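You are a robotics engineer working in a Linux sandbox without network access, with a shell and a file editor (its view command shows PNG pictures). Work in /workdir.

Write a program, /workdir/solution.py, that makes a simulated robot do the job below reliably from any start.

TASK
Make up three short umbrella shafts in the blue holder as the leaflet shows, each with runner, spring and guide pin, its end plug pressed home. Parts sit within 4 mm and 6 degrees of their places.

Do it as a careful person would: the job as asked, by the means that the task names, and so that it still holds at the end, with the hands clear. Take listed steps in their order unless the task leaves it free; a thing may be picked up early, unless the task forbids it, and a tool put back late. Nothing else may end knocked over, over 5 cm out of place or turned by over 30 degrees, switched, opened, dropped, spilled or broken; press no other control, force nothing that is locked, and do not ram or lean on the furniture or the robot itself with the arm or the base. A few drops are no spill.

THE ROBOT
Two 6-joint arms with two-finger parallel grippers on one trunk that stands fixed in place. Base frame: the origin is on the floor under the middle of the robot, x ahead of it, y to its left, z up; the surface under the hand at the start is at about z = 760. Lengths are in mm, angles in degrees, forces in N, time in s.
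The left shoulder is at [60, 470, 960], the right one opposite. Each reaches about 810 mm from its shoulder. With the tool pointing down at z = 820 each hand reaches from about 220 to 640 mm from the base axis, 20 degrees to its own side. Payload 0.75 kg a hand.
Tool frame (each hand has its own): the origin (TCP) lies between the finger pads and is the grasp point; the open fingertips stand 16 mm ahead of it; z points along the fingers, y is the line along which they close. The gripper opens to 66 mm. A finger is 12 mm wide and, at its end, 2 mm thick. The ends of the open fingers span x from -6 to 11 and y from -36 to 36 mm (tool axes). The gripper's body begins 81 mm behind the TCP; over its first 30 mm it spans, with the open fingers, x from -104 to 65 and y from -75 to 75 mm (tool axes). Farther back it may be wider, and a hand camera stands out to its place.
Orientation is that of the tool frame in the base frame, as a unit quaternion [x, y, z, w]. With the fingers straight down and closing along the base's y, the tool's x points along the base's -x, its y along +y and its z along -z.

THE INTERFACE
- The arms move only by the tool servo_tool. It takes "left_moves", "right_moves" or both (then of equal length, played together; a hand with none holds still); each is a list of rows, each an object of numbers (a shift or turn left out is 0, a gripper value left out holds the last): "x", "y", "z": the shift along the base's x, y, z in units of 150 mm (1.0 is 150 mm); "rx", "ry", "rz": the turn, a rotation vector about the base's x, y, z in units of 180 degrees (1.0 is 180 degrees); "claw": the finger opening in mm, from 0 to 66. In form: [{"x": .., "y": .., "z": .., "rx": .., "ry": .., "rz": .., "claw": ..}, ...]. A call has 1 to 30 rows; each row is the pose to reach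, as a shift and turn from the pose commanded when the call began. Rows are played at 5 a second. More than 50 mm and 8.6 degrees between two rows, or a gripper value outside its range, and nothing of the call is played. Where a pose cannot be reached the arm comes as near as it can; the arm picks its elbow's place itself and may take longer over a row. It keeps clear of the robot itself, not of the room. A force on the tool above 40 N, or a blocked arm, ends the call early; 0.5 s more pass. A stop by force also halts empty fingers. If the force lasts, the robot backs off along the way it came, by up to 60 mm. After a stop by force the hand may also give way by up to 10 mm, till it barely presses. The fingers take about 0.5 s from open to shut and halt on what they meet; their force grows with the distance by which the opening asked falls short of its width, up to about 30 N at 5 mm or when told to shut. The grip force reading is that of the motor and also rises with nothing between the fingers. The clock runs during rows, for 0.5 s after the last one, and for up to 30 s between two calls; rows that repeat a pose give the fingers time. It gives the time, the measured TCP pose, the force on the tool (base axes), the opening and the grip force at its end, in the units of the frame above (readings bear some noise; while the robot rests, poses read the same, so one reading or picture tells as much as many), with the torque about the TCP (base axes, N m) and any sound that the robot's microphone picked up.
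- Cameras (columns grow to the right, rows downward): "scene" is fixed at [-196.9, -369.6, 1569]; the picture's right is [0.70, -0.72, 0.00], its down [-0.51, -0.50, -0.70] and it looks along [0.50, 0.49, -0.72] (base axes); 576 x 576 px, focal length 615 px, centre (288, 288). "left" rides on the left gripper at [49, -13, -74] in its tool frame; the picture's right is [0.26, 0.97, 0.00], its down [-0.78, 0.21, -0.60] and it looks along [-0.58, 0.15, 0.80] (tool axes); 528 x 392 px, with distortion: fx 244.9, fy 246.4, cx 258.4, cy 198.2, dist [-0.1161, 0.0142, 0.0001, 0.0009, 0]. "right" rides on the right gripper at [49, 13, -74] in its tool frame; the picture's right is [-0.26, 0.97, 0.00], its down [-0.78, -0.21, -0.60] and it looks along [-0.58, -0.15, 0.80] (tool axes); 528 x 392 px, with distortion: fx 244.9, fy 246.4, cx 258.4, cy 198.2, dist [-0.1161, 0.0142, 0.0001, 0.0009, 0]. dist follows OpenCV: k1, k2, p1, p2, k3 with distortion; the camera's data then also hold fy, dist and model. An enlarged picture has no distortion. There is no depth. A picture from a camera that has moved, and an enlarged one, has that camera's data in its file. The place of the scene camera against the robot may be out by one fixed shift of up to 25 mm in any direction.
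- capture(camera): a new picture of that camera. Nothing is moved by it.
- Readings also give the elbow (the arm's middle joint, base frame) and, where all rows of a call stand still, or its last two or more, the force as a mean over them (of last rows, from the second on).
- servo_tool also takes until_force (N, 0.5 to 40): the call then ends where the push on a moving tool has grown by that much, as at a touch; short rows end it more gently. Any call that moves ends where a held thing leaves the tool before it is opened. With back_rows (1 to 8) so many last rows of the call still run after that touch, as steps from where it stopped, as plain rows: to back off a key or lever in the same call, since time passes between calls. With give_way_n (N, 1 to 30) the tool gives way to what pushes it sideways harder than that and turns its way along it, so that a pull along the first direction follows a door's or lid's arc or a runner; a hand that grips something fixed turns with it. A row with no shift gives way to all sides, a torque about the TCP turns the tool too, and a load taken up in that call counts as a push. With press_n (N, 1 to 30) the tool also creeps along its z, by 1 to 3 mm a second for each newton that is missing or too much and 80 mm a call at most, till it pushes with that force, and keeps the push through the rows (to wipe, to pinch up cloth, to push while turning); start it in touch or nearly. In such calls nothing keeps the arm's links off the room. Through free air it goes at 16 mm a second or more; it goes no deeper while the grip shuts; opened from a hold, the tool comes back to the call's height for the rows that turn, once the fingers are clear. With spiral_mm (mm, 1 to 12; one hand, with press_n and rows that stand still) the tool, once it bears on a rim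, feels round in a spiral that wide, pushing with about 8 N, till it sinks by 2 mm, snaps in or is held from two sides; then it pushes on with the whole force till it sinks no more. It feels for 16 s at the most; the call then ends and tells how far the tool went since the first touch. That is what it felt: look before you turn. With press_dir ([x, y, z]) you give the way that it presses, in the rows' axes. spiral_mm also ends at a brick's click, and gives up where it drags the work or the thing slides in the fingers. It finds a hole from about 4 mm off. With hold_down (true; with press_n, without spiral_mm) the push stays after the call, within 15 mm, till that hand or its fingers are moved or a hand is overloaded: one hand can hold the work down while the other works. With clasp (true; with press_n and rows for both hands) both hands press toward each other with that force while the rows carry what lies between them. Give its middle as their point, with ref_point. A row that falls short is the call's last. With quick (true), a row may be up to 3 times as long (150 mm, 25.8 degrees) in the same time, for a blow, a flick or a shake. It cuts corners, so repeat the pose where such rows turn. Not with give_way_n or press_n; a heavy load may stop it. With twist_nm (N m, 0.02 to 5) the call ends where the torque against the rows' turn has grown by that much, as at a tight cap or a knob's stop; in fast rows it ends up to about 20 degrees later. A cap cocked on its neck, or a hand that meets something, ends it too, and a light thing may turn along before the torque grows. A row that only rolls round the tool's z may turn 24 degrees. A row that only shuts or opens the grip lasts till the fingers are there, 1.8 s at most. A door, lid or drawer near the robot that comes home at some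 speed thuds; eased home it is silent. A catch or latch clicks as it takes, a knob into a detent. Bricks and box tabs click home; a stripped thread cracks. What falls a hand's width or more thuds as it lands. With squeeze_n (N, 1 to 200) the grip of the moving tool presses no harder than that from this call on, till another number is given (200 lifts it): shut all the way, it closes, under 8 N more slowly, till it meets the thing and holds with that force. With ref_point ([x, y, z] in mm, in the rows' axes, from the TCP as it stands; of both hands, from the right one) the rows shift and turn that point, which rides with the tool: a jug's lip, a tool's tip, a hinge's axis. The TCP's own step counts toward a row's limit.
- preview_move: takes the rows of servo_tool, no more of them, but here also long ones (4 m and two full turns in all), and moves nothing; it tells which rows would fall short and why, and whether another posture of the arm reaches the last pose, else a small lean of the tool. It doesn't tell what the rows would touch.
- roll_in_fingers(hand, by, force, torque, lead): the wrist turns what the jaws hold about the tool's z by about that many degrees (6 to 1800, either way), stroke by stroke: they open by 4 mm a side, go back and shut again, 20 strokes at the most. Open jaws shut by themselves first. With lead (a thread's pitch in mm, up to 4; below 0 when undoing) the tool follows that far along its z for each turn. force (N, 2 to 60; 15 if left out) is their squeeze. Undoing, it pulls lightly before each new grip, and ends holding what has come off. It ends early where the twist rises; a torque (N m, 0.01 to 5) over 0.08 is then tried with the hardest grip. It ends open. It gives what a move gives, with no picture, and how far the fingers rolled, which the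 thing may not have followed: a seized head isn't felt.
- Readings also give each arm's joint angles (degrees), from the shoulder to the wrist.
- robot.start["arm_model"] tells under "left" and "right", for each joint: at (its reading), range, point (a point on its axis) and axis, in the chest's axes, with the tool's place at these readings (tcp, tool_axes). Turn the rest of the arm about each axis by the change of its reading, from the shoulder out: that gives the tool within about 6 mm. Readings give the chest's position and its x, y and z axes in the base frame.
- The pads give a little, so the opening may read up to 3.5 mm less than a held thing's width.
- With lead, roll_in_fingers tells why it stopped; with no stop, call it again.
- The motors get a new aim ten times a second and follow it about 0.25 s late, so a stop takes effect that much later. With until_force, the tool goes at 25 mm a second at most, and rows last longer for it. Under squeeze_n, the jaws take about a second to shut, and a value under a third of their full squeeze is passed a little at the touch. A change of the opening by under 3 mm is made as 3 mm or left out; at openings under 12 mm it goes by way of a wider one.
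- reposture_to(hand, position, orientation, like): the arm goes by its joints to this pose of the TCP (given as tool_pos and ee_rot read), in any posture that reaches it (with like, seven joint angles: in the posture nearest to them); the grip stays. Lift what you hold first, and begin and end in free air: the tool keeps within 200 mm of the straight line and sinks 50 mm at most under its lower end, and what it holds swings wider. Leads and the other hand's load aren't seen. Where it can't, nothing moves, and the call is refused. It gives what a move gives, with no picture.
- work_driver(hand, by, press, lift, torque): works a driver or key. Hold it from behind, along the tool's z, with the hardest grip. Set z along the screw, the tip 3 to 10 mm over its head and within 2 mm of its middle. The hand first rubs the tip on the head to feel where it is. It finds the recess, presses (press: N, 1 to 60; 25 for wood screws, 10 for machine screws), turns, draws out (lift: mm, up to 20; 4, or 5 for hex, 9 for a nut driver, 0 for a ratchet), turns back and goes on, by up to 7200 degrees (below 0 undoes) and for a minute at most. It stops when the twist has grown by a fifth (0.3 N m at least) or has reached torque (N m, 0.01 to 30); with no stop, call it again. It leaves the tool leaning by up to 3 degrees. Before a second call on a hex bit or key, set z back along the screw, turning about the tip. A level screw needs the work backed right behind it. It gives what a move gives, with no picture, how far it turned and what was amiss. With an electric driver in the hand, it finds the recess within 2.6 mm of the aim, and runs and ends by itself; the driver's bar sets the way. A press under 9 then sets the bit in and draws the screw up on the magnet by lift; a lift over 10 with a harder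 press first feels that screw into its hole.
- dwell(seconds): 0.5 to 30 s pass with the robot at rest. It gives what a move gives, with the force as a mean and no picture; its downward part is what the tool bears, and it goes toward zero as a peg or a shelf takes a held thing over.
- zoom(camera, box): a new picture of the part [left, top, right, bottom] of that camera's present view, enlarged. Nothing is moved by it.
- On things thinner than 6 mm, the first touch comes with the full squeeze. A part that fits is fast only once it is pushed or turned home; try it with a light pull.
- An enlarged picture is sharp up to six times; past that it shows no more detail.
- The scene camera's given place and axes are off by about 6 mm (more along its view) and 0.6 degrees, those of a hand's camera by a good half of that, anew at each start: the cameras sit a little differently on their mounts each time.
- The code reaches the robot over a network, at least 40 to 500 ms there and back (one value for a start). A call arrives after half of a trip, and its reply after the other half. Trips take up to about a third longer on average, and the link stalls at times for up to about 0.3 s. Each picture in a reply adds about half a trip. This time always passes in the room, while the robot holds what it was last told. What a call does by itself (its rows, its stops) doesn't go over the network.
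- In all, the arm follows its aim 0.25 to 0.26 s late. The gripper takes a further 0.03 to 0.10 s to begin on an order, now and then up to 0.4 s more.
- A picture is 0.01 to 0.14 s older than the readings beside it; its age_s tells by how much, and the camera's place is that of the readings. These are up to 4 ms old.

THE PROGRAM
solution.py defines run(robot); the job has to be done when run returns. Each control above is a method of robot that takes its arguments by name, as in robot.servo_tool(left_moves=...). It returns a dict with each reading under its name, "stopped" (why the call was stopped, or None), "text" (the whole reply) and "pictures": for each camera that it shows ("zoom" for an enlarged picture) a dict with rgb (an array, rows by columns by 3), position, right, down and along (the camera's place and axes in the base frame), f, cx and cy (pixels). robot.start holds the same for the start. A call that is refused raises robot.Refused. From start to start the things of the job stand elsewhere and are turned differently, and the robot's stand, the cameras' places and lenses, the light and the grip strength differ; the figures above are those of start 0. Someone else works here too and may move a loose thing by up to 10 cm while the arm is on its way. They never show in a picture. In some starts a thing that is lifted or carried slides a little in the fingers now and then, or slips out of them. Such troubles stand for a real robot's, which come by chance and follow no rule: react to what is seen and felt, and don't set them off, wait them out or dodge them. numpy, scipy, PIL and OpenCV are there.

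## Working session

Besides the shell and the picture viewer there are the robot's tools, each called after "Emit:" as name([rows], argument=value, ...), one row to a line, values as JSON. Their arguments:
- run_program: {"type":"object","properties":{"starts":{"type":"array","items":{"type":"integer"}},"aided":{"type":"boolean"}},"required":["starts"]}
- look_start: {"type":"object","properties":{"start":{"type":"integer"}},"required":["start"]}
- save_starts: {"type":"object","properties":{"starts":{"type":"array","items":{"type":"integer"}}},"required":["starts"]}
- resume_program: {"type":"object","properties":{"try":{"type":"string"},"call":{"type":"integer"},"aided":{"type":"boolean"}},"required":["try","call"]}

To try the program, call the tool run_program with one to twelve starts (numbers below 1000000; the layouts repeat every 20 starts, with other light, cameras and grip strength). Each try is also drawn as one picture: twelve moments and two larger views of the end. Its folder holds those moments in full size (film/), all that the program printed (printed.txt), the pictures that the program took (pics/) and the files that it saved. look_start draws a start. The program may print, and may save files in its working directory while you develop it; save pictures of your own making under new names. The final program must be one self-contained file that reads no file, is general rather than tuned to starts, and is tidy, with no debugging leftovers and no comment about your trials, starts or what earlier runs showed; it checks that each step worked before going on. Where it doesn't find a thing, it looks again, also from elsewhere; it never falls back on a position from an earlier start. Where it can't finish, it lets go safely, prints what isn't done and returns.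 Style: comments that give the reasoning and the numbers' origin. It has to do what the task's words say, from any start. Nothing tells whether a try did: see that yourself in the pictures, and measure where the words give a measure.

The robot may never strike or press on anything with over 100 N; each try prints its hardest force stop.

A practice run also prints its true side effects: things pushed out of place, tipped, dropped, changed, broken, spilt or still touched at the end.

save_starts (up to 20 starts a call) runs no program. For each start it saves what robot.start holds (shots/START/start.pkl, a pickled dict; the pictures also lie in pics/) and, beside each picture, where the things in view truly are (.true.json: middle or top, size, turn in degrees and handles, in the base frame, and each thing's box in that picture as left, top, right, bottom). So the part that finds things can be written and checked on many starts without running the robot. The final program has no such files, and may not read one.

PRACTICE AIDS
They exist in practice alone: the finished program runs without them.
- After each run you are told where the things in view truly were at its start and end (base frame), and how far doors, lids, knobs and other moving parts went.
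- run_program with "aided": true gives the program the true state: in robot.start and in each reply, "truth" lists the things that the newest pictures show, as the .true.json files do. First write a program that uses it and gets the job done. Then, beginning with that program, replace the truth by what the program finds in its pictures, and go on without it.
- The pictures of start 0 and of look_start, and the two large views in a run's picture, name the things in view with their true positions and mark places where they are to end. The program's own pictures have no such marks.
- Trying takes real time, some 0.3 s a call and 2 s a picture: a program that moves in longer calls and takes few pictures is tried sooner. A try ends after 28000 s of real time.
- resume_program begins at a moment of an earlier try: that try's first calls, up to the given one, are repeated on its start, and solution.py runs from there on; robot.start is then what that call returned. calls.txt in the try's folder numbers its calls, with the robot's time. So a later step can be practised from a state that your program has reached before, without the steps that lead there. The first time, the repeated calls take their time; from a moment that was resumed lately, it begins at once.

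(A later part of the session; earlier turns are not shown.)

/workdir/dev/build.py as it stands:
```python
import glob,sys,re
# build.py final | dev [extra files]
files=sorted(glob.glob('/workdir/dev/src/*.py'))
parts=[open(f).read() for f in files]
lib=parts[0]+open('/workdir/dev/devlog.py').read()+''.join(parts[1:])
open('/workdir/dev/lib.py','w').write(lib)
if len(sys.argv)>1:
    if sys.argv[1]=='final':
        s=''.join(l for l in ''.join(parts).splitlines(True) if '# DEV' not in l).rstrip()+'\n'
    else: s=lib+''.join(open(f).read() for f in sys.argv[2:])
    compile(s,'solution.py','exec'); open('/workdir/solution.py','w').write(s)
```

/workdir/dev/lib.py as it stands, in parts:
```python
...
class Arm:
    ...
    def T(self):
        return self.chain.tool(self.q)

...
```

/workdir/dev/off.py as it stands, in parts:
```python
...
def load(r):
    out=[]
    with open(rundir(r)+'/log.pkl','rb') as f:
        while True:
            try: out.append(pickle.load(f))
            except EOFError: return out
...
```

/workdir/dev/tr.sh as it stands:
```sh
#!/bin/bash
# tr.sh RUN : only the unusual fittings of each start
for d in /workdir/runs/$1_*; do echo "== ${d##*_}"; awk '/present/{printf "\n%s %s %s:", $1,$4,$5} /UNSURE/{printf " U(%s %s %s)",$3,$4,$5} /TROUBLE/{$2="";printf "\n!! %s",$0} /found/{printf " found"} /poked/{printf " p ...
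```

View /workdir/runs/021_start37/film.png

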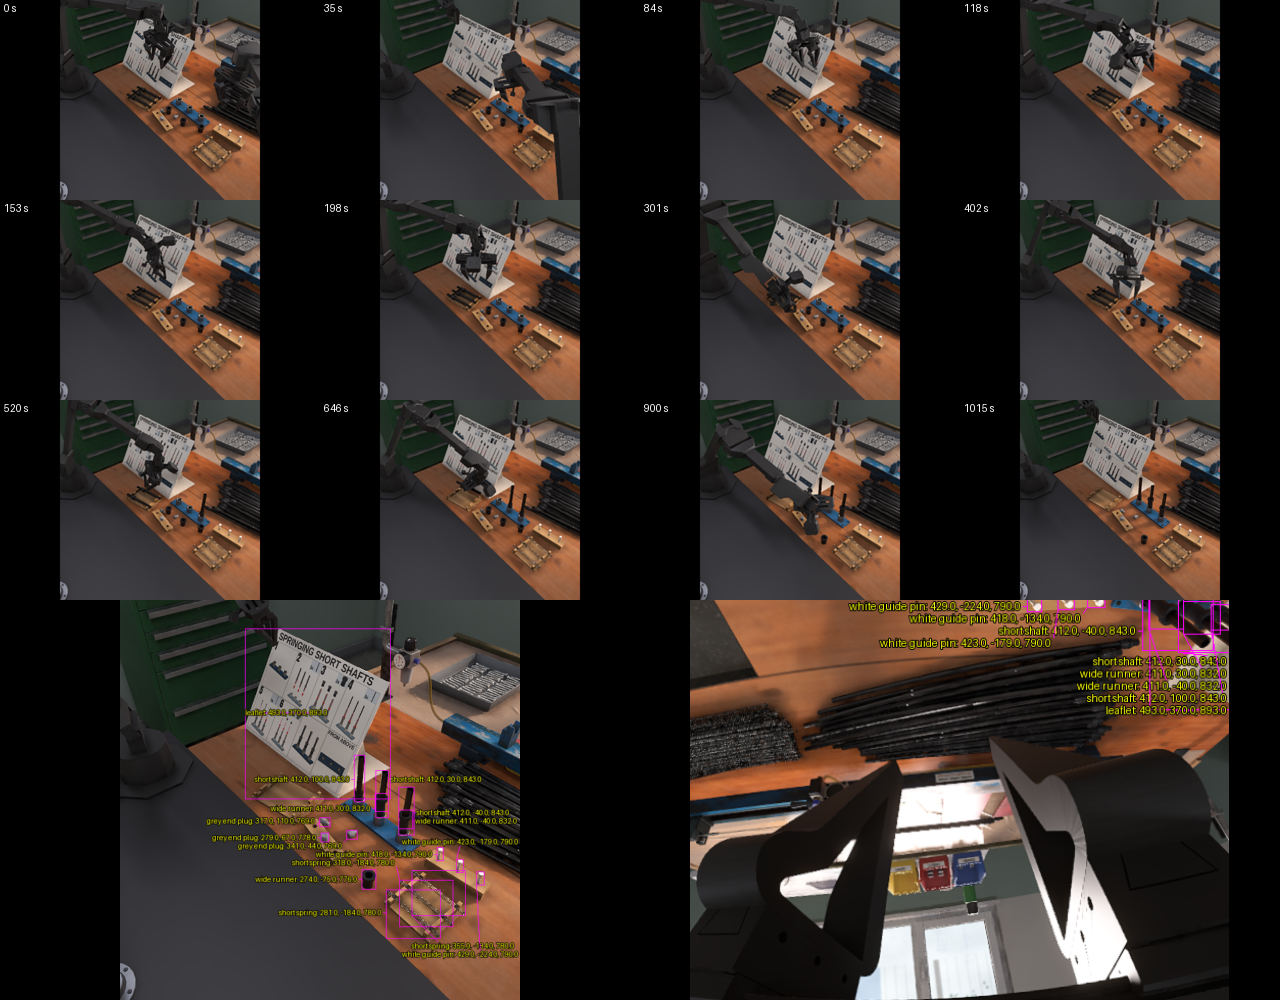

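```bash
cd /workdir/dev; cat src/30_view.py src/32_shapes.py src/33_parts.py src/35_fit.py
```

```text
# ---------------------------------------------------------------- pictures

def camera_pose(picture):
    axes = np.array([picture["right"], picture["down"], picture["along"]]).T
    return pose(Rotation.from_matrix(axes).as_matrix(), picture["position"])


def lens_pixels(lens, X):
    """Where camera-frame points fall in a hand camera's plain (distorted) picture."""
    v = X[..., :2] / np.maximum(X[..., 2:], 1)
    r2 = np.minimum(np.sum(v * v, -1, keepdims=True), 4)
    v = v * (1 + lens["dist"][0] * r2 + lens["dist"][1] * r2 * r2)
    return v * [lens["f"], lens["fy"]] + [lens["cx"], lens["cy"]]


def sample(image, u):
    flat = u.reshape(-1, u.shape[-2], 2).astype(np.float32)
    parts = [cv2.remap(image, flat[i:i + 30000], None, cv2.INTER_LINEAR, borderMode=cv2.BORDER_REPLICATE)
             for i in range(0, len(flat), 30000)]
    return np.concatenate(parts).reshape(u.shape[:-1] + image.shape[2:])


BLUE, DARK, BLACK, PALE, HOLE, ANY = range(6)


def warmth_of(rgb):
    return (rgb[..., 0] - rgb[..., 2]) / (rgb[..., 0] + rgb[..., 2] + 30)


def colour_classes(rgb):
    """How much (0 to 1) each pixel looks like each class. The bench and the racks
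    are warm, the holder is cold, and all parts are neutral; black parts also shine."""
    warmth, light = warmth_of(rgb), rgb.max(-1)
    neutral = ramp(warmth, 0.2, 0.1) * ramp(warmth, -0.3, -0.18)
    return np.stack([ramp(warmth, -0.1, -0.25),
                     ramp(light, 110, 60) * ramp(np.abs(warmth), 0.45, 0.3),
                     np.maximum(neutral, ramp(light, 48, 30)),
                     neutral * ramp(light, 35, 65)], -1).astype(np.float32)


class View:
    """An enlarged (hence undistorted) picture of these points by an arm's camera."""

    def __init__(self, arm, points=None):
        self.arm, self.q, self.opening = arm, arm.q, arm.opening
        self.place()
        size = np.array(arm.lens["rgb"].shape[1::-1], float)
        u = np.clip([0 * size, size] if points is None else lens_pixels(arm.lens, apply(inv(self.T), points)), 0, size)
        half = size / 2 * np.clip((np.ptp(u, axis=0) / size).max(), 1 / 6, 1)
        middle = np.clip((u.min(0) + u.max(0)) / 2, half, size - half)
        box = np.r_[middle - half, middle + half].round(1).tolist()
        self.load(arm.robot.zoom(camera=arm.side, box=box)["pictures"]["zoom"])
        LOGVIEW(self)  # DEV

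    def place(self):
        """Takes the camera's pose from the arm's present calibration."""
        self.tool = self.arm.chain.tool(self.q)
        self.T = self.tool @ self.arm.camera

    def load(self, picture):
        self.picture = picture  # DEV
        self.f, self.centre = picture["f"], np.array([picture["cx"], picture["cy"]]) - 0.5
        self.size = np.array(picture["rgb"].shape[1::-1])
        self.rgb = cv2.GaussianBlur(picture["rgb"].astype(np.float32), (0, 0), 0.8)
        self.tone = 16 * np.sqrt(self.rgb + 8)    # evens out contrast between dark and bright parts
        self.classes = colour_classes(self.rgb)

    def project(self, X):
        v = (X - self.T[:3, 3]) @ self.T[:3, :3]
        return v[..., :2] / np.maximum(v[..., 2:], 1) * self.f + self.centre

    def scale(self, point):
        """Pixels per mm at this point."""
        return self.f / max((point - self.T[:3, 3]) @ self.T[:3, 2], 1)

    def frames(self, X):
        u = self.project(X)
        return np.all((u > 3) & (u < self.size - 4), -1)

    def shows(self, X):
        """Which points are in the picture and not behind the hand's own fingers."""
        local = (X - self.tool[:3, 3]) @ self.tool[:3, :3]
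        return self.frames(X) & ~behind_fingers(local, self.arm.camera[:3, 3], self.opening)


# ------------------------------------------------------------------ shapes
# A shape's edges(eye) gives the edge points that an eye in its frame sees, with
# their tangents, their outward directions and the colour on their inner side.

def ring(centre, radius, colour, spacing=2.0):
    a = np.linspace(0, 2 * np.pi, max(10, int(2 * np.pi * radius / spacing)), endpoint=False)
    out = vec(np.cos(a), np.sin(a), 0)
    return centre + radius * out, np.cross(UP, out), out, np.full(len(a), colour)


def stroke(a, b, outward, colour, spacing=2.0):
    n = max(2, int(norm(b - a) / spacing))
    X = a + (b - a) * (np.arange(n)[:, None] + 0.5) / n
    return X, np.tile(unit(b - a), (n, 1)), np.tile(outward, (n, 1)), np.full(n, colour)


def through_cylinder(X, eye, radius, low, high):
    """Which sight lines from X to the eye cross a cylinder round the z axis."""
    d = eye - X + 1e-9
    a, b = np.sum(d[..., :2] ** 2, -1), np.sum(X[..., :2] * d[..., :2], -1)
    root = np.sqrt(np.maximum(b * b - a * (np.sum(X[..., :2] ** 2, -1) - radius ** 2), 0))
    z0, z1 = (low - X[..., 2]) / d[..., 2], (high - X[..., 2]) / d[..., 2]
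    return (np.maximum(np.maximum((-b - root) / a, np.minimum(z0, z1)), 0)
            < np.minimum(np.minimum((root - b) / a, np.maximum(z0, z1)), 1))


class Shape:
    """A union of convex solids of one colour, known by its outline."""

    def __init__(self, name, colour, solids, spacing=4.0):
        self.name, self.colour, self.solids, self.spacing = name, colour, solids, spacing
        self.skin = np.concatenate([solid.skin(spacing) for solid in solids])
        self.length = self.skin[:, 2].max()
        self.corners = vec(*grid(*zip(self.skin.min(0), self.skin.max(0))))

    def away(self, X):
        return np.min([solid.heights(X).max(-1) for solid in self.solids], 0)

    def edges(self, eye):
        X, tangent, outward = (np.concatenate(a) for a in zip(*(solid.outline(eye, self.spacing / 4)
                                                                for solid in self.solids)))
        # Only where the shape stands against something else is there contrast to rely on.
        beyond = eye + 3 * (X + 0.6 * outward - eye)
        free = ~np.any([solid.crossed(beyond, eye) for solid in self.solids], 0)
        return X[free], tangent[free], outward[free], np.full(free.sum(), self.colour)


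SOCKETS = vec(0, [-70, 0, 70], 0)
PLATE_TOP, SOCKET_TOP = 8.0, 36.0


class Holder(Shape):
    """The blue holder: a bevelled 52 x 210 x 8 plate, four screws and three steel sockets."""
    marks = np.vstack([vec(*grid([-27, 27], np.linspace(-106, 106, 5), [4])), SOCKETS + SOCKET_TOP * UP])

    def edges(self, eye):
        low = [ring(vec(x, y, 8.35), 3.94, DARK) for x in (-18, 18) for y in (-97, 97)]
        for s in (-1, 1):    # the plate's outline is its foot on the near sides, its top on the far ones
            x, z = (25.75, 0.8) if s * eye[0] > 26 else (25.95, 7.2)
            low.append(stroke(vec(s * x, -102, z), vec(s * x, 102, z), vec(s, 0, 0), BLUE, 4))
            y, z = (104.95, 0.8) if s * eye[1] > 105 else (105.1, 7.2)
            low.append(stroke(vec(-23, s * y, z), vec(23, s * y, z), vec(0, s, 0), BLUE, 3))
        low = [np.concatenate(a) for a in zip(*low)]
        seen = ~np.any([through_cylinder(low[0] - s, eye - s, 15, 0, SOCKET_TOP) for s in SOCKETS], 0)
        rims = [ring(s + 35.62 * UP, 13.91, PALE) for s in SOCKETS]
        bores = [ring(s + 34.22 * UP, 7.17, DARK) for s in SOCKETS]
        return [np.concatenate(a) for a in zip([a[seen] for a in low], *rims, *bores)]


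HOLDER = Holder("holder", BLUE, [box([-26, 26], [-105, 105], [0, PLATE_TOP])]
                + [Solid(lathe((14, PLATE_TOP), (14, SOCKET_TOP)).corners + s) for s in SOCKETS])


class TubeEnd(Shape):
    """The top of a standing, eight-sided shaft. It may be seen against black things, and
    mirrors the bench, so it is known by its bore, its rim and all its creases instead."""

    def edges(self, eye):
        strokes = []
        for a, b in zip(circle(1, 8), np.roll(circle(1, 8), 1, 0)):
            strokes += [stroke(r * a + self.length * UP, r * b + self.length * UP, unit(a + b), colour, spacing)
                        for r, colour, spacing in ((5.41, HOLE, 0.35), (7.0, ANY, 0.7))]
            if unit(eye[:2]) @ a[:2] > -0.3:
                strokes.append(stroke(7 * a + (self.length - 32) * UP, 7 * a + self.length * UP, a, ANY, 1.2))
        return [np.concatenate(a) for a in zip(*strokes)]


# The parts, measured in enlarged pictures; z runs from the end that goes down.
SHAFT = Shape("shaft", BLACK, [lathe((5.9, 0), (7.0, 1.5), (7.0, 150), sides=8), lathe((8.5, 34), (10.45, 37), (10.45, 48))])
SHAFT_TOP = TubeEnd("shaft", ANY, SHAFT.solids)
RUNNER = Shape("runner", BLACK, [lathe((11, 0), (11, 6), (10.1, 9)), lathe((10.1, 9), (10.1, 20.3)),
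                                 lathe((10.1, 20.3), (13.9, 23.7), (13.9, 32))])
SPRING = Shape("spring", BLACK, [lathe((4.3, 0), (4.3, 128))])
COIL_PITCH = 3.45
PIN = Shape("guide pin", PALE, [lathe((1, 0), (2.52, 6), (2.52, 45)), lathe((4.53, 45), (4.53, 52))])
PLUG = Shape("end plug", PALE, [lathe((4.1, 0), (4.78, 1.9), (4.78, 8.7)), lathe((9.05, 8.7), (9.05, 20), (7.25, 22))])

# The leaflet's stand, from its near foot corner: a board leaning back by 30 degrees.
LEAFLET = Shape("leaflet", PALE, [prism([0, 0, 155, 175], [0, 440], [0, 4, 272, 0])], 14)


def rest(rail):
    """A wooden rest for three parts lying along y, with rails at y = +-rail."""
    return Shape("rest", None, [box([-52, 52], [-rail - 12, rail + 12], [0, 4])]
                 + [box([-52, 52], [y - 4, y + 4], [4, 22]) for y in (-rail, rail)])


RACKS = {SHAFT: rest(62), SPRING: rest(45), PIN: Shape("block", None, [box([-65, 65], [-17, 17], [0, 24])])}
PLUG_BLOCK = Shape("block", None, [box([-65, 65], [-17, 17], [0, 16])])


# ------------------------------------------------------------ edge fitting

def coil_picture(view, T):
    """A picture in which a spring lying roughly as T looks solid: along its axis,
    the difference between the lightest and the darkest of each turn."""
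    X = apply(T, vec(0, 0, np.arange(0, SPRING.length, COIL_PITCH)))
    turns = np.diff(view.project(X), axis=0) * view.frames(X)[1:, None]
    half = np.rint(0.65 * turns[norm(turns).argmax()]).astype(int)
    size = np.abs(half).max()
    stroke = cv2.line(np.zeros((2 * size + 1,) * 2, np.uint8), (size - half).tolist(), (size + half).tolist(), 1)
    ripple = cv2.morphologyEx(view.tone, cv2.MORPH_CLOSE, stroke) - cv2.morphologyEx(view.tone, cv2.MORPH_OPEN, stroke)
    return 90 * ripple / (ripple + 40), ramp(ripple.max(-1), 8, 25)


def edge_look(inner, outer, colour):
    """How much (0 to 1) two colours look like the inside and the outside of an edge of this class."""
    # Light off the bench tints the parts' sides, but they stay colder or darker than it is.
    colder = ramp(warmth_of(outer) - warmth_of(inner), 0.04, 0.12) * ramp(warmth_of(inner), 0.24, 0.17)
    darker = ramp(inner.max(-1) / (outer.max(-1) + 1), 0.8, 0.55) * ramp(inner.max(-1), 80, 55)
    signs = np.dstack([colour_classes(inner) * (1 - 0.5 * colour_classes(outer)), colder, darker, np.ones_like(darker)])
    trust = np.c_[np.eye(6, 4), [[0, 0, 0], [0, 1, 0], [0.8, 0.6, 0], [0.8, 0, 0], [0, 1, 0], [0, 0, 0.8]]]
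    return (signs * trust[colour, None]).max(-1)


def edge_profiles(shape, T, view, reach, others):
    """Looks across each visible edge of a shape at T, `reach` mm to both sides.

    Returns how each edge point would move (in search steps) as T is nudged, how
    much the picture looks like that edge at each step, and a step's length in pixels.
    """
    eye = view.T[:3, 3]
    X, tangent, outward, colour = shape.edges(apply(inv(T), [eye])[0])
    X, tangent, outward = apply(T, X), tangent @ T[:3, :3].T, outward @ T[:3, :3].T
    keep = view.shows(X)
    for other in others:
        if other is not view.arm:
            keep &= ~other.hides(X, eye)
    if keep.sum() < 5:
        return np.zeros((0, 6)), np.zeros((0, 2 * STEPS + 1)), np.zeros(0)
    X, tangent, outward, colour = X[keep], tangent[keep], outward[keep], colour[keep]
    u = view.project(X)
    along = unit(view.project(X + 0.01 * tangent) - u)
    across = along[:, ::-1] * [-1, 1]
    across *= np.sign(np.sum(across * (view.project(X + 0.01 * outward) - u), 1) + 1e-12)[:, None]
    pull = np.stack([np.sum((view.project(X + 0.01 * e) - u) * across, 1) / 0.01 for e in np.eye(3)], 1)
    step = np.maximum(reach * norm(pull), 3) / STEPS
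    line = u[:, None] + np.arange(-STEPS, STEPS + 1)[:, None] * (across * step[:, None])[:, None]
    half = (across * np.maximum(step, 1.1)[:, None])[:, None]
    tone, coils = coil_picture(view, T) if shape is SPRING else (view.tone, None)
    change = sum(sample(tone, line + k * along[:, None] + half)
                 - sample(tone, line + k * along[:, None] - half) for k in (-2, 0, 2)) / 3
    contrast = np.maximum(norm(change) - 4, 0)    # 4 is the cameras' grain
    inner, outer = (sample(view.rgb if coils is None else coils, line + k * half) for k in (-2, 2))
    look = edge_look(inner, outer, colour) if coils is None else inner * (1 - 0.5 * outer)
    score = contrast / (contrast + 14) * (0.15 + 0.85 * cv2.dilate(look, np.ones((1, 5), np.uint8)))
    return np.c_[pull, np.cross(X - T[:3, 3], pull)] / step[:, None], score, step


STEPS = 12


class Fit(collections.namedtuple("Fit", "T info hits shifts")):
    """A pose and its information matrix. For each view: how well each
    visible edge point agrees, and how far off that view has the shape."""

    @property
    def share(self):
        hits = np.concatenate(self.hits)
        return hits.sum() / max(len(hits), 30)

    @property
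    def least_share(self):
        """A wrong pose often suits one view, but hardly ever two. A view that shows next to nothing is left out."""
        return min((hits.mean() for hits in self.hits if len(hits) >= 25), default=0.0)

    @property
    def support(self):
        """Unlike the share, this does not favour a pose that hides its edges."""
        return np.sum(np.concatenate(self.hits) - 0.3)


def fit_shape(shape, T, spread, views, others=(), reaches=(4, 2, 1, 0.6)):
    """Fits a shape's pose to its edges in these views, starting from T.

    `spread` is the expected error of T (mm and radians, as in nudged). As the calibration is
    good to about 0.7 mm, each of several views may have the shape shifted by that much.
    """
    start, size = T, 6 + 3 * len(views)
    spread = np.r_[spread, np.full(size - 6, 0.7 if len(views) > 1 else 1e-3)]
    prior, shifts = np.diag(spread ** -2.0), np.zeros((len(views), 3))
    for reach in reaches:
        profiles = [edge_profiles(shape, shifted(T, d), view, reach, others) for view, d in zip(views, shifts)]
        counts = [len(profile[0]) for profile in profiles]
        if sum(counts) < 12:
            return Fit(start, prior[:6, :6], [np.zeros(1)] * max(len(views), 1), 0 * shifts)
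        J, score, step = map(np.concatenate, zip(*profiles))
        J = np.c_[J, block_diag(*(profile[0][:, :3] for profile in profiles))]
        rows, offset, x = np.arange(len(J)), np.r_[gap(T, start), shifts.ravel()], np.zeros(size)
        if reach > 1.5:
            # Far out, the nearest edge is often a wrong one: try many poses and keep the best.
            cover = np.linalg.inv(prior + J.T @ J / len(J) / (0.4 * STEPS) ** 2)
            for width in (2.0, 1.2, 0.7):
                trials = x + RNG.standard_normal((500, size)) @ np.linalg.cholesky(cover).T * width / 2
                soft = cv2.GaussianBlur(np.pad(score, ((0, 0), (1, 1))), (13, 1), width)
                soft[:, [0, -1]] = 0
                at = np.clip(np.rint(trials @ J.T).astype(int) + STEPS + 1, 0, 2 * STEPS + 2)
                merit = soft[rows, at].mean(1) - 0.002 * np.sum(((offset + trials) / spread) ** 2, 1)
                x = trials[np.argsort(-merit)[:6]].mean(0)
        left, mid, right = score[:, :-2], score[:, 1:-1], score[:, 2:]
        peak = np.where((mid >= left) & (mid > right), mid, 0)
        where = np.arange(1 - STEPS, STEPS) + np.clip(
            0.5 * (left - right) / np.minimum(left - 2 * mid + right, -1e-9), -0.5, 0.5)
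        noise = np.maximum(0.6 / step, 0.7)    # in steps
        for _ in range(6):
            miss = where - (J @ x)[:, None]
            pick = np.argmax(peak / (1 + (miss / (4 * noise[:, None])) ** 2), 1)
            miss, strength = miss[rows, pick], ramp(peak[rows, pick], 0.08, 0.45)
            weight = strength / (1 + (miss / noise) ** 2) / noise ** 2
            # Neighbouring points share their errors, so each counts for a fifth.
            info = J.T @ (J * weight[:, None]) / 5
            x = x + np.linalg.solve(info + prior, J.T @ (weight * miss) / 5 - prior @ (offset + x))
        T, shifts = nudged(T, x[:6]), shifts + x[6:].reshape(-1, 3)
    return Fit(T, (info + prior)[:6, :6], np.split(strength * (np.abs(miss) < 2 * noise), np.cumsum(counts)[:-1]), shifts)
```

```bash
cd /workdir/dev; cat src/45_calib.py src/50_chart.py; ./tr.sh 021 | cut -c1-200
```

```text
# ------------------------------------------------------------- calibration
# The bench frame is the holder's. The joint readings are off by degrees, but
# steadily so: a few looks at the holder from different postures measure that.

def find_plate(view):
    """The best match to a blue 52 x 210 rectangle near the bench top: its score and pose."""
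    patch = vec(np.arange(-90, 91, 2.0)[:, None], np.arange(-130, 131, 2.0), 0)
    matches = []
    for height in np.arange(-36, 37, 12):
        X = vec(np.arange(-220, 221, 2.0)[:, None], np.arange(-330, 331, 2.0), height)
        top = X + PLATE_TOP * UP
        blue = sample(view.classes[..., BLUE].copy(), view.project(top)) * view.frames(top)
        for yaw in np.arange(-20, 21, 2) * DEG:
            outside = (np.abs(patch @ turn(2, yaw))[..., :2] - [26, 105]).max(-1)
            plate, border = outside < 0, (outside > 3) & (outside < 16)
            score = cv2.filter2D(blue, -1, plate / plate.sum() - border / border.sum(),
                                 borderType=cv2.BORDER_CONSTANT)
            matches.append((score.max(), pose(turn(2, yaw), X.reshape(-1, 3)[score.argmax()])))
    return max(matches, key=lambda match: match[0])


def sight_holder(arm, view, T):
    """Fits the holder, roughly at T, and adds the result to the arm's calibration."""
    # Its distance is the least certain, so the fit starts from three.
    sight = unit(T[:3, 3] - view.T[:3, 3])
    fit = max((fit_shape(HOLDER, shifted(T, sight * d), [7, 7, 10, 4 * DEG, 4 * DEG, 2 * DEG], [view],
                         reaches=(8, 6, 3, 2, 1, 0.6)) for d in (-10, 0, 10)), key=lambda fit: fit.share)
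    LOG(kind='holder', view=view.id, T=fit.T, info=fit.info, share=fit.share)  # DEV
    if fit.share < 0.62:
        return False
    cover = np.linalg.inv(fit.info) + np.diag([0.06] * 3 + [0.04 * DEG] * 3) ** 2    # plus the readings' noise
    arm.sightings.append((view.q, inv(view.T) @ fit.T, np.linalg.cholesky(np.linalg.inv(cover)).T))
    misfit = arm.calibrate()
    LOG(kind='calib', side=arm.side, misfit=misfit, errors=arm.chain.errors, shoulder=arm.shoulder)  # DEV
    if misfit.max() > 9:
        del arm.sightings[misfit.argmax()]
        arm.calibrate()
    return True


def find_holder(arm):
    """Looks about until the whole holder is in one picture."""
    places = itertools.cycle(vec([0, 60, 0, 0, -60], [30, 30, -130, 160, 0], 0))
    for _ in range(10):
        view = View(arm)
        score, T = find_plate(view)
        # A plate that runs on behind a finger could be taken for one a socket further along.
        if score > 0.5 and view.shows(apply(T, HOLDER.marks)).all() and sight_holder(arm, view, T):
            return
        marks = HOLDER.marks * [1.6, 1.25, 1] + (T[:3, 3] if score > 0.2 else next(places))
        q, _ = arm.viewpoints(marks, (280, 380), (55, 88), subject=arm.things)
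        arm.go_best(q, arm.travel(q), room=FAR - 1)
    raise Trouble("the blue holder was not found")


def calibrate(arm):
    find_holder(arm)
    tried = [arm.q]
    for _ in range(16):
        if len(arm.sightings) >= 9:
            return
        # Until four sightings are in, the hand may be centimetres off, so it stays high.
        sure = len(arm.sightings) >= 4
        distance, elevation = ((130, 280), (33, 88)) if sure else ((240, 320), (52, 88))
        q, eye = arm.viewpoints(HOLDER.marks * (1 if sure else 1.15), distance, elevation, count=8000,
                                subject=arm.things)
        # Choose the posture whose sighting would tell most about the errors.
        scale = np.hstack([np.tile(norm(eye)[:, None] / 1000, 3), np.full((len(q), 3), 0.1 * DEG)])
        seen = inv(arm.chain.tool(q) @ arm.camera)
        varied = [Chain(arm.shoulder, arm.chain.errors + e) for e in np.diag(Chain.SPREAD) * 1e-3]
        J = np.stack([gap(c.tool(q) @ nudged(arm.mount, c.seat) @ seen, np.eye(4)) / scale / 1e-3 for c in varied], 2)
        gain = np.linalg.slogdet(np.eye(6) + J @ np.linalg.inv(arm.knowledge) @ np.swapaxes(J, 1, 2))[1]
        fresh = ramp(norm(q[:, None] - np.array(tried)).min(1), 0, 50 * DEG)
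        arm.go_best(q, arm.travel(q) / 400 - gain * fresh, room=25 if sure else FAR - 1)
        tried.append(arm.q)
        view = View(arm, HOLDER.marks * (1.1 if sure else 1.5))
        sight_holder(arm, view, np.eye(4) if sure else find_plate(view)[1])
    raise Trouble(f"the {arm.side} arm's sightings of the holder do not agree")


# ----------------------------------------------------------- finding things
NEUTRAL, SOOTY, BRIGHT, WIRY, WOODEN = range(5)
# Each part's look in a chart, and the tilts (degrees from upright) in which it can come to rest.
LOOKS = {SHAFT: (SOOTY, [90]), RUNNER: (SOOTY, [0, 0, 84, 180]), PLUG: (BRIGHT, [0, 90, 90, 180]),
         PIN: (BRIGHT, [0, 90]), SPRING: (WIRY, [90])}


def chart_colours(view):
    """How much each pixel has each look, with brightness and hue judged against the bench's."""
    light, neutral = view.rgb.mean(-1), view.classes[..., BLACK]
    warm = 1 - np.maximum(neutral, view.classes[..., BLUE])
    bench = warm >= warm.mean()
    light = light / np.median(light[bench])
    r, g, b = np.moveaxis(cv2.GaussianBlur(view.rgb, (0, 0), 1.5), -1, 0)
    yellow = (g - b) / np.maximum(r - b + 3, 1)

    def soft(image):    # over about a third of a spring's pitch
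        return cv2.GaussianBlur(image, (0, 0), 1.3 * view.f / view.T[2, 3])

    return np.dstack([neutral, neutral * ramp(light, 1.1, 0.85), neutral * ramp(light, 0.75, 1.0),
                      ramp(soft(np.abs(soft(view.tone) - view.tone).mean(-1)), 2, 6) * ramp(soft(neutral), 0, 0.3),
                      warm * ramp(yellow - np.percentile(yellow[bench], 35), 0.06, 0.16)]).astype(np.float32)


class Chart:
    """Space above the bench in 2 mm cells, and how well all views agree that a cell is filled
    with something of each look. Glare moves from view to view and so drops out."""
    CELL, LOW, SIZE = 2.0, np.array([-230.0, -440, 1]), (200, 440, 33)

    def __init__(self, views, screens):
        """Screens are tall things, behind which a view tells nothing."""
        total = np.zeros(self.SIZE[::-1] + (6,), np.float32)
        for view in views:
            eye = view.T[:3, 3]
            u, v = (np.arange(2, n, 4.0) for n in view.size)
            rays = unit(vec(u - view.centre[0], v[:, None] - view.centre[1], view.f)) @ view.T[:3, :3].T
            ground = eye + rays * eye[2] / np.maximum(-rays[..., 2:], 0.1)
            clear = view.shows(ground) & (rays[..., 2] < -0.45)
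            for screen in screens:
                clear &= ~screen.hides(ground, eye)
            clear = cv2.resize(cv2.erode(clear.astype(np.float32), None), tuple(view.size))[..., None]
            doubts = np.dstack([(1 - chart_colours(view)) ** 2 * clear, clear])
            K = np.array([[view.f, 0, view.centre[0]], [0, view.f, view.centre[1]], [0, 0, 1]]) @ view.T[:3, :3].T
            for level in range(self.SIZE[2]):
                H = K @ np.c_[np.eye(3)[:, :2] * self.CELL, self.LOW + level * self.CELL * UP - eye]
                total[level] += cv2.warpPerspective(doubts, H, self.SIZE[:2], flags=cv2.INTER_LINEAR | cv2.WARP_INVERSE_MAP)
        doubt, count = total.T[:5], total.T[5]
        self.filled = np.where(count > 1.5, 1 - np.sqrt(doubt / np.maximum(count, 1)), -1)    # -1 is unseen

    def drop_wide_patches(self):
        """Whatever is neutral over 44 mm (the floor, the pile of umbrellas) is no part. Returns its cells."""
        disc = cv2.getStructuringElement(cv2.MORPH_ELLIPSE, (23, 23))
        wide = cv2.morphologyEx(np.ascontiguousarray(np.abs(self.filled[NEUTRAL]) > 0.4, np.uint8), cv2.MORPH_OPEN, disc)
        self.filled[:, wide > 0] = -1
        return wide

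    def erase(self, thing, margin):
        """Empties the cells that a known thing accounts for."""
        corners = (apply(thing.T, thing.shape.corners) - self.LOW) / self.CELL
        low, high = (np.clip(c, 0, self.SIZE).astype(int) for c in (corners.min(0) - margin, corners.max(0) + margin + 1))
        cells = np.stack(grid(*map(np.arange, low, high)))
        self.filled[:, *cells[:, thing.away(self.LOW + cells.T * self.CELL) < margin]] = 0

    def best_match(self, shape, look, tilts=None):
        """The score (up to 1) and pose at which a shape's inside is fullest and the shell around it
        emptiest: the best of many random poses, bred on. With no tilts it stands on the bench."""
        filled, (inside, shell) = self.filled[look], template(shape)
        cells = np.argwhere((filled > 0.6) & (cv2.blur(np.abs(filled), (21, 21)) < (0.65 if tilts else 0.9)))
        if not len(cells):
            return 0.0, np.eye(4)

        def read(T, X):
            at = np.rint((apply(T, X) - self.LOW) / self.CELL).astype(int)
            return filled[*np.clip(at, 0, np.array(self.SIZE) - 1).T].T * (at[..., 2] >= 0)

        def score(T):
            around = read(T, shell)
            afloat = ramp(apply(T, shape.corners)[..., 2].min(1), 22, 34)    # no rack is higher than 24
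            return np.maximum(read(T, inside), 0).mean(1) - np.where(around < 0, 0.7, around).mean(1) - afloat

        n, middle = 5000, inside.mean(0)
        back, reach = pose(np.eye(3), -middle), norm(inside - middle).max()
        yaw = RNG.uniform(-1, 1, n) * (0.25 if shape is LEAFLET else np.pi)    # the leaflet faces the robot
        T = (pose(turn(2, yaw) @ turn(1, RNG.choice(tilts or [0], n) * DEG), self.LOW + RNG.choice(cells, n) * self.CELL)
             @ pose(np.eye(3), middle - RNG.choice(inside, n)))
        free = np.array([1, 1, 1, 1 / reach, 1 / reach, 1 / reach])
        if not tilts:
            T[:, 2, 3], free[2:5] = middle[2], 0
        for width in np.geomspace(8, 0.6, 16):
            T = T[np.argsort(-score(T @ back))[:30]]
            changes = RNG.standard_normal((300, 6)) * (RNG.random((300, 6)) < 0.5) * free * width
            T = np.concatenate([T, np.repeat(T, 10, 0) @ nudged(np.eye(4), changes)])
        scores = score(T @ back)
        return scores.max(), T[scores.argmax()] @ back


@functools.cache
def template(shape):
    """Points inside a shape, and points in a shell around it."""
    if shape is LEAFLET:    # along the two sides of its foot that meet at the near corner
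        s, depth = np.linspace(0, 1, 60), RNG.uniform(1, 7, 60)
        return [np.vstack([vec(d, 200 * s, 1), vec(120 * s, d, 1)]) for d in (depth, -depth)]
    X = RNG.uniform(shape.corners[0] - 7, shape.corners[-1] + 7, (60000, 3))
    X = X[(RNG.random(len(X)) < 0.3) | (X[:, 2] < 8) | (X[:, 2] > shape.length - 8)]    # the ends tell most
    away = shape.away(X)
    return X[away < -0.5][:120], X[(away > 2) & (away < 7)][:160]


def levelled(T):
    """A part's pose, turned about its own axis till its y is level: a shaft lies flat side up."""
    axis = T[:3, 2]
    return pose(facing(np.arctan2(axis[1], axis[0]), -np.arcsin(axis[2].clip(-1, 1))), T[:3, 3])


def end_for_end(shape):
    return pose(turn(1, np.pi), shape.length * UP)


def fit_part(shape, starts, views, others, slides=(0,)):
    """The best fit of a part from these poses; it may also be the other way round, or so much farther along its axis."""
    def fitted(T):
        return fit_shape(shape, T, [3, 3, 3] + [min(0.3, 8 / shape.length)] * 3, views, others)

    first = max(map(fitted, starts), key=lambda fit: fit.support)
    ways = [first.T] + ([] if shape is SPRING else [first.T @ end_for_end(shape)])
    if shape is PLUG:    # its head alone looks much the same either way up
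        ways.append(shifted(ways[1], 7 * first.T[:3, 2]))
    # Clutter beyond a long part's end lends it a little support, so a slide has to earn more than that.
    fits = [(first, 0)] + [(fitted(shifted(way, way[:3, 2] * s)), abs(s)) for way in ways for s in slides]
    return max(fits, key=lambda each: each[0].support - 0.7 * each[1])[0]


def find_parts(chart, views, shape, count, others):
    """The parts of one kind that a chart and the edges in its views bear out best, at most `count`."""
    found, kept = [], chart.filled.copy()
    for _ in range(count + 2):
        score, T = chart.best_match(shape, *LOOKS[shape])
        if score < 0.3:
            break
        chart.erase(Thing(shape, T), 4)
        fit = fit_part(shape, [levelled(T)], [view for view in views if view.shows(T[None, :3, 3])[0]], others)
        part, share = Thing(shape, levelled(fit.T)), fit.share
        chart.erase(part, 5)
        part.merit = (float(score), share)  # DEV
        if share > (0.15 if shape is SPRING else 0.22) and all(norm(part.middle - p.middle) > 12 for _, p in found):
            found.append((2 * score + share, part))
    chart.filled = kept
    LOG(kind='found', name=shape.name, found=[(p.merit, p.T) for _, p in found])  # DEV
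    return [part for _, part in sorted(found, key=lambda f: -f[0])[:count]]


def rack_under(parts):
    """The rack in which like parts sit side by side; the surest part comes first."""
    middles = np.array([part.middle for part in parts if norm(part.middle - parts[0].middle) < 100])
    row = np.linalg.svd(middles - middles.mean(0))[2][0] if parts[0].shape is PIN else parts[0].T[:3, 1]
    return Thing(RACKS[parts[0].shape], pose(turn(2, np.arctan2(row[1], row[0])), middles.mean(0) * [1, 1, 0]))


== start34
113 shaft 0: p-1.4 p-3.0 l-15.8 l-26.6 R0.74@-27.7
314 runner 2: p-7.3 l-23.6 p-29.0 l-45.6 l-60.7 l-75.2 l-91.1 l-101.1 R0.68@-101.8
362 spring 0: p-1.8 p-4.4 l-22.9 l-35.0 l-45.0 R0.17@-103.9
!! 575  TROUBLE the end plug is not where it was last seen found
== start35
141 shaft 1: p-1.5 p-7.2 l-17.1 l-27.3 R0.81@-27.7
219 runner 0: p-7.1 l-23.4 p-27.0 l-43.0 l-59.3 l-72.6 l-86.6 l-101.2 R0.63@-102.1
277 runner 1: p-6.4 l-23.4 p-23.8 p-23.9 p-23.9 p-23.4 p-23.8 p-23.8 p-24.2 p-24.0 p-19.8 p-20.1 p-20.6 p-24.3 p-24.4 p-20.3 p-21.2 p-22.0 p-21.8 p-22.0 p-22.7 p-22.9 R0.81@-102.4
730 spring 2: p2.2 p1.9 p-5.9 l-27.2 l-42.6 R0.09@-106.2
== start36
!! 257  TROUBLE the runner is not where it was last seen found
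486 guide pin: p-3.9 l-18.1 p-24.2 l-38.1 R0.26@-45.3
== start37
96 end plug: shift inf
101 end plug: shift inf
106 end plug: shift inf
111 end plug: shift inf
!! 111  TROUBLE no good hold of the end plug was found found
!! 224  TROUBLE the runner is not where it was last seen found
245 runner 0: p-1.8 p-3.5 l-32.8 l-46.5 l-61.1 l-75.6 l-90.5 l-101.3 R0.71@-102.1
!! 325  TROUBLE no room for the left hand's camera
!! 325  TROUBLE no room for the left hand's camera
!! 325  TROUBLE no room for the left hand's camera
!! 325  TROUBLE no room for the left hand's camera
!! 325  TROUBLE no room for the left hand's camera
!! 325  TROUBLE no room for the left hand's camera
!! 325  TROUBLE no room for the left hand's camera
!! 325  TROUBLE no room for the left hand's camera
== start38
204 runner 0: p-4.9 l-23.5 p-25.9 p-23.5 p-24.1 p-24.0 p-23.9 p-24.3 p-24.1 p-24.5 p-24.2 p-24.2 p-24.8 p-19.5 p-20.2 p-20.2 p-25.5 p-25.5 p-25.3 p-30.6 l-46.5 l-60.0 l-76.0 l-91.4 l-101.3 R0.65@-101.
540 runner 2: p-5.3 l-23.4 p-30.5 l-44.7 l-58.4 l-72.1 l-87.5 l-100.3 R0.79@-101.9
580 spring 0: U(v105 53/72 55/20) U(v107 58/69 63/23) U(v109 59/68 67/22) p-3.9 l-24.3 l-38.1 l-45.8 R0.25@-107.4
750 guide pin: p-4.0 l-18.1 p-23.8 l-33.7 R0.21@-45.3
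801 guide pin: p-4.1 l-17.8 p-23.2 l-37.1 R0.18@-45.4
== start39
91 end plug: shift 3.7
== start41
173 end plug: shift 5.4
!! 192  TROUBLE the end plug is not where it was last seen found
209 end plug: shift 4.5
349 runner 0: p-5.4 l-23.6 p-28.7 l-43.4 l-58.6 l-76.0 l-94.8 l-101.3 R0.65@-101.4
399 runner 1: p-4.3 l-22.1 p-22.5 p-22.6 p-27.0 l-30.3 l-47.2 l-64.3 l-79.3 l-85.5 R0.75@-102.0
588 spring 2: p-3.7 l-19.8 p-20.9 p-25.6 l-40.3 l-50.0 R0.18@-102.6
674 guide pin: p-5.2 l-16.9 p-22.6 l-35.3 R0.31@-46.0
713 guide pin: p-0.5 p-2.9 l-26.7 l-37.0 R0.27@-14.6
804 end plug: p-2.1 p-4.8 s15 s20 R0.91@-8.5
== start52
102 end plug: shift 4.8
152 end plug: shift 3.1
158 shaft 0: p-2.6 p-7.2 l-16.9 l-26.3 R0.73@-27.3
493 guide pin: p-6.7 l-16.6 p-23.2 l-35.9 R0.29@-44.4
```

```bash
cd /workdir/dev; cat t20.py; cat devlog.py | head -70; cat > t23.py <<'E'
from off import *
import sys
for d in sorted(glob.glob('/workdir/runs/02[01]_*')+glob.glob('/workdir/runs/019_*')):
    r=d.split('/')[-1].replace('start','')
    L=load(r); out=collections.defaultdict(list)
    for e in L:
        if e['kind']=='fit' and e['tag']=='locate':
            out[e['name']].append(min([h.mean() for h in e['hits'] if len(h)>=25],default=0))
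    print(r,{k:' '.join('%d'%(100*x) for x in sorted(v)[:4]) for k,v in out.items()})
E
```

```text
from off import *
R=collections.defaultdict(list)
for r in sys.argv[1:]:
    for e in load(r):
        if e['kind']=='fit' and e['what'] in('locate','last','rest'): R[e['what'],e['name']].append((min(int(s) if s!='-' else 0 for s in e['shares'].split('/')),f"{r.split('_')[1]}v{e['views'][0]}:{e['shares']}"))
for k in sorted(R): x=sorted(R[k]); print(k,len(x),'med',x[len(x)//2][0],' '.join(s for _,s in x[:5]))
# DEV logging
import pickle as _pk, time as _tm
_LOGF = [None]; _NV = [0]
def LOG(**k):
    if _LOGF[0] is None: _LOGF[0] = open('log.pkl', 'wb')
    _pk.dump(k, _LOGF[0]); _LOGF[0].flush()
def LOGVIEW(v):
    v.id = _NV[0]; _NV[0] += 1; _NC[0] += 1
    p = dict(v.picture); p['rgb'] = cv2.imencode('.png', p['rgb'])[1].tobytes()
    LOG(kind='view', id=v.id, side=v.arm.side, q=v.q, opening=v.opening, tool=v.tool, T=v.T, picture=p, camera=v.arm.camera,
        other=(v.arm.other.T, v.arm.other.opening, v.arm.other.q), errors=v.arm.chain.errors, mount=v.arm.mount)


def LOGMOVE(a, start, path, steps, reply, touching):
    _NC[0] += 1
    for l in reply['text'].splitlines():
        if any(k in l for k in ('sound', 'hear', 'thud', 'click', 'left the')): print('SOUND', _NC[0], l)
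    LOG(kind='move', side=a.side, start=start, path=path, rows=steps, q=a.q, reply=reply, aim=a.aim, lag=a.lag.copy(), touching=touching, T=a.T, want=a.chain.tool(path[-1]), claw=a.claw, hold=a.hold, call=_NC[0])
_NC = [0]


_T0 = _tm.time()
def SAY(*a):
    f = lambda x: np.array2string(np.asarray(x, float), precision=1, suppress_small=True, floatmode='fixed', separator=',').replace(' ', '') if isinstance(x, (np.ndarray, float, np.floating)) else str(x)
    with open('say.txt', 'a') as o: o.write('%d %ds ' % (_NC[0], _tm.time() - _T0) + ' '.join(map(f, a)) + '\n')
def LOGFRAME(L, R):
    a, b = L.chain.base[:3, 3], R.chain.base[:3, 3]
    Rz = turn(2, np.arctan2(-(a - b)[0], (a - b)[1])); LOG(kind='frame', W=pose(Rz, ((a + b) / 2) * [1, 1, 0] - Rz @ [60, 0, 760]))
def SAVE(job):
    parts = list(job.things) + [p for f in job.fitted for p in f.values() if p not in job.things]
    LOG(kind='state', call=_NC[0], nv=_NV[0], n=len(job.things), things=[(t.shape.name, [s.corners for s in t.shape.solids], t.T) for t in parts],
        fitted=[[parts.index(p) for p in f.values()] for f in job.fitted],
        arms=[dict({k: v for k, v in a.__dict__.items() if k in ('mount', 'shoulder', 'lag', 'lag_cover', 'aim', 'claw', 'hold', 'q', 'opening')}, errors=a.chain.errors,
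                   lens={k: v for k, v in a.lens.items() if k != 'rgb'}, held=parts.index(a.held) if a.held else None) for a in job.arms])


def SHARES(fit): return '/'.join('%d' % (100 * h.mean()) if len(h) else '-' for h in fit.hits)
def LOGFIT(what, part, views, fit, others):
    near = [o for o in others if not isinstance(o, Thing) or (o.shape.name != 'keep-out' and o.away(part.middle) < 150)]
    LOG(kind='fit', what=what, name=part.shape.name, views=[v.id for v in views], cams=[v.T for v in views], before=part.T, T=fit.T, share=fit.share, shares=SHARES(fit), shifts=fit.shifts, info=fit.info,
        others=[[(s.corners, o.T) for s in o.shape.solids] if isinstance(o, Thing) else [(s.corners, T) for s, T in o.bodies(o.q)] for o in near], sides=[getattr(o, 'side', None) for o in near])
```

```bash
cd /workdir/dev; python3 t20.py 21_34 21_35 21_36 21_37 21_38 21_39 21_41 21_52; python3 - <<'E'
from off import *
L=load('21_37')
for e in L:
    if e['kind']=='found': print(e['name'],[(np.round(m,2),T[:3,3],T[:3,2]) for m,T in e['found']])
    if e['kind']=='fit' and e['what']=='locate' and e['name']=='runner': print('  locate',e['views'],e['shares'],e['T'][:3,3])
E
```

```text
('last', 'end plug') 32 med 84 52v185:64 35v191:65 41v52:69 35v178:71 34v199:73
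('last', 'guide pin') 21 med 86 34v145:62 36v171:64 34v167:73 38v167:76 35v145:79
('last', 'runner') 24 med 74 37v90:52 38v69:63 52v108:65 34v97:66 39v102:66
('last', 'shaft') 24 med 92 36v52:79 52v51:79 52v64:81 36v63:85 52v75:85
('last', 'spring') 21 med 64 35v130:44 41v155:44 39v135:46 38v102:52 35v108:54
('locate', 'end plug') 54 med 85 34v176:0/0 41v53:6/13 52v42:59/90 34v197:79/62 52v183:62/88
('locate', 'guide pin') 21 med 83 35v143:52/91 52v161:52/85 52v150:55/84 34v165:59/92 35v165:66/87
('locate', 'runner') 30 med 74 36v83:13/0 37v79:6/29 37v84:11/24 37v86:72/53 39v89:68/81
('locate', 'shaft') 24 med 84 36v39:87/63 34v62:91/69 52v49:78/71 38v34:88/72 38v56:85/75
('locate', 'spring') 21 med 66 35v106:51/72 41v142:52/85 35v117:57/83 52v128:58/87 38v119:60/83
('rest', 'end plug') 21 med 84 35v198:96/62 38v196:73/97 41v208:97/75 34v192:88/80 52v192:80/95
('rest', 'guide pin') 21 med 11 35v152:20/3 39v153:21/4 34v163:5/27 38v163:5/36 38v174:31/5
('rest', 'runner') 23 med 66 34v82:65/- 39v109:77/- 41v107:65/- 52v93:76/46 34v104:73/61
('rest', 'shaft') 24 med 82 52v71:55/67 52v60:64/83 36v48:66/84 37v55:66/79 35v47:71/85
('rest', 'spring') 21 med 14 38v141:20/3 36v121:18/4 52v126:31/4 35v141:12/5 52v137:23/5
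shaft [(array([0.66, 0.82]), array([-124.09,  282.78,   20.22]), array([ 0.22, -0.98,  0.  ])), (array([0.65, 0.85]), array([-87.68, 290.86,  20.11]), array([ 0.22, -0.98,  0.  ])), (array([0.61, 0.82]), array([-160.39,  274.76,   20.61]), array([ 0.22, -0.98,  0.  ]))]
runner [(array([0.75, 0.93]), array([-75.87, -34.56,  -0.24]), array([0., 0., 1.])), (array([0.76, 0.91]), array([-75.75,  60.49,  -0.52]), array([ 0.01, -0.  ,  1.  ])), (array([0.74, 0.91]), array([ -43.94, -108.39,   -0.36]), array([ 0., -0.,  1.])), (array([0.58, 0.3 ]), array([ 82.3 , -33.67,   7.87]), array([ 0.32, -0.95,  0.03])), (array([0.43, 0.28]), array([ 79.35, -68.1 ,  26.37]), array([-0.27, -0.12,  0.96]))]
end plug [(array([0.81, 0.94]), array([-133.8 ,   36.31,   34.06]), array([-0.05,  0.03, -1.  ])), (array([0.71, 0.85]), array([-60.96,  13.25,   9.34]), array([-0.99,  0.11, -0.02])), (array([0.69, 0.88]), array([-93.46,  69.86,   9.3 ]), array([-0.2 ,  0.98,  0.  ])), (array([0.36, 0.3 ]), array([143.13, 109.75,  22.37]), array([-0.3 ,  0.94, -0.14])), (array([0.31, 0.64]), array([19.31, 75.17,  1.39]), array([-0.38,  0.37,  0.85]))]
guide pin [(array([0.68, 0.54]), array([  12.11, -208.93,    3.93]), array([-0.04, -0.  ,  1.  ])), (array([0.66, 0.57]), array([   6.7 , -163.61,    4.54]), array([-0.04, -0.02,  1.  ])), (array([0.65, 0.6 ]), array([  18.85, -255.67,    4.36]), array([-0.06,  0.03,  1.  ]))]
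spring [(array([0.59, 0.52]), array([-131.58, -149.42,   17.03]), array([-0.01, -1.  ,  0.01])), (array([0.5 , 0.56]), array([ -96.08, -277.6 ,   17.73]), array([ 0.01,  1.  , -0.01])), (array([0.47, 0.59]), array([ -57.07, -150.12,   17.18]), array([-0.01, -1.  , -0.  ]))]
  locate [79, 80] 6/29 [ -34.71 -103.47   38.4 ]
runner [(array([0.48, 0.24]), array([-103.6 ,  -30.21,   38.03]), array([ 0.96, -0.17, -0.23])), (array([0.38, 0.33]), array([-21.23, -65.86,  40.16]), array([ 0.24, -0.04, -0.97])), (array([0.34, 0.23]), array([-23.37,   2.53,  11.87]), array([ 0.14, -0.22,  0.96]))]
  locate [84, 85] 11/24 [-74.04 -40.71  32.64]
  locate [86, 87] 72/53 [ -2.23 -72.     4.64]
  locate [88, 89] 70/76 [-75.76 -34.3    0.41]
  locate [101, 102] 77/72 [-75.28  59.94   0.41]
```

```bash
cd /workdir/dev; cat > t23.py <<'E'
from off import *
R=collections.defaultdict(list)
for d in sorted(glob.glob('/workdir/runs/01[5-9]_*')+glob.glob('/workdir/runs/02*')):
    r=d.split('/')[-1].replace('start','')
    try: L=load(r)
    except Exception as x: continue
    F=[e for e in L if e['kind']=='found']
    for e in F[:5]:
        m=sorted([2*a+b for (a,b),T in e['found']],reverse=True)+[0]*3
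        R[e['name']].append((m[2],m[3],r))
    for e in F[5:]: print(r,'search',e['name'],[(round(2*a+b,2),T[:3,3].round()) for (a,b),T in e['found']])
for k,v in R.items():
    print(k,len(v),'third',' '.join('%.2f(%s)'%(a,r) for a,b,r in sorted(v)[:4]),'| fourth',' '.join('%.2f(%s)'%(b,r) for a,b,r in sorted(v,key=lambda x:-x[1])[:4]))
E
python3 t23.py | sed 's/np.float64//g; s/array//g' | cut -c1-250
```

```text
019_21 search end plug [((2.36), ([-83.,  77.,   9.])), ((1.54), ([-74.,   7.,  28.])), ((1.18), ([-56., -56.,  14.])), ((1.09), ([-96.,  64.,  16.]))]
019_23 search end plug [((2.39), ([-123.,  159.,    9.])), ((1.49), ([-147.,   16.,   24.])), ((1.13), ([-121.,  160.,   12.]))]
020_26 search end plug [((2.19), ([-107.,   -8.,    9.])), ((1.16), ([ 14., -57.,  13.])), ((1.1), ([-136.,   22.,   33.])), ((1.22), ([11., -2., 23.]))]
020_26 search shaft [((1.93), ([-155.,  305.,   20.])), ((1.57), ([-122.,  152.,   21.])), ((1.26), ([-160.,  306.,   32.]))]
020_27 search end plug [((2.62), ([-81., 123.,   9.])), ((2.05), ([-148.,   40.,   39.])), ((1.47), ([-6., 77., 25.]))]
020_33 search end plug [((2.3), ([-166.,  136.,    9.])), ((1.22), ([-101.,   57.,   14.])), ((1.21), ([-150.,   11.,   30.]))]
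021_34 search end plug [((2.66), ([ -72., -161.,   10.])), ((2.04), ([-156.,   -7.,   38.]))]
021_36 search runner [((2.64), ([-78., -34.,  -0.])), ((1.67), ([ 73., -24.,   5.])), ((1.63), ([-79., -52.,  53.])), ((1.3), ([-105.,  -67.,   32.]))]
021_37 search runner [((1.2), ([-104.,  -30.,   38.])), ((1.09), ([-21., -66.,  40.])), ((0.92), ([-23.,   3.,  12.]))]
021_41 search end plug [((2.5), ([-124., -111.,   23.])), ((1.47), ([ -79., -130.,    6.]))]
shaft 38 third 1.56(018_30) 1.63(019_21) 1.67(019_31) 1.73(021_36) | fourth 1.70(018_25) 1.68(018_31) 1.67(019_31) 1.52(015_27)
runner 38 third 2.10(018_31) 2.10(016_22) 2.14(015_22) 2.15(019_31) | fourth 1.72(020_27) 1.70(019_23) 1.67(021_36) 1.63(019_25)
end plug 38 third 1.76(018_21) 1.90(019_30) 1.99(019_21) 2.00(015_22) | fourth 1.91(015_27) 1.84(015_28) 1.77(019_30) 1.76(018_31)
guide pin 38 third 1.90(021_37) 1.91(016_27) 1.94(021_52) 1.94(018_30) | fourth 1.96(015_27) 1.91(020_26) 1.88(021_35) 1.76(019_31)
spring 30 third 1.31(015_22) 1.32(021_35) 1.34(020_22) 1.43(021_52) | fourth 1.31(021_39) 1.20(021_36) 1.00(020_29) 0.86(020_32)
```

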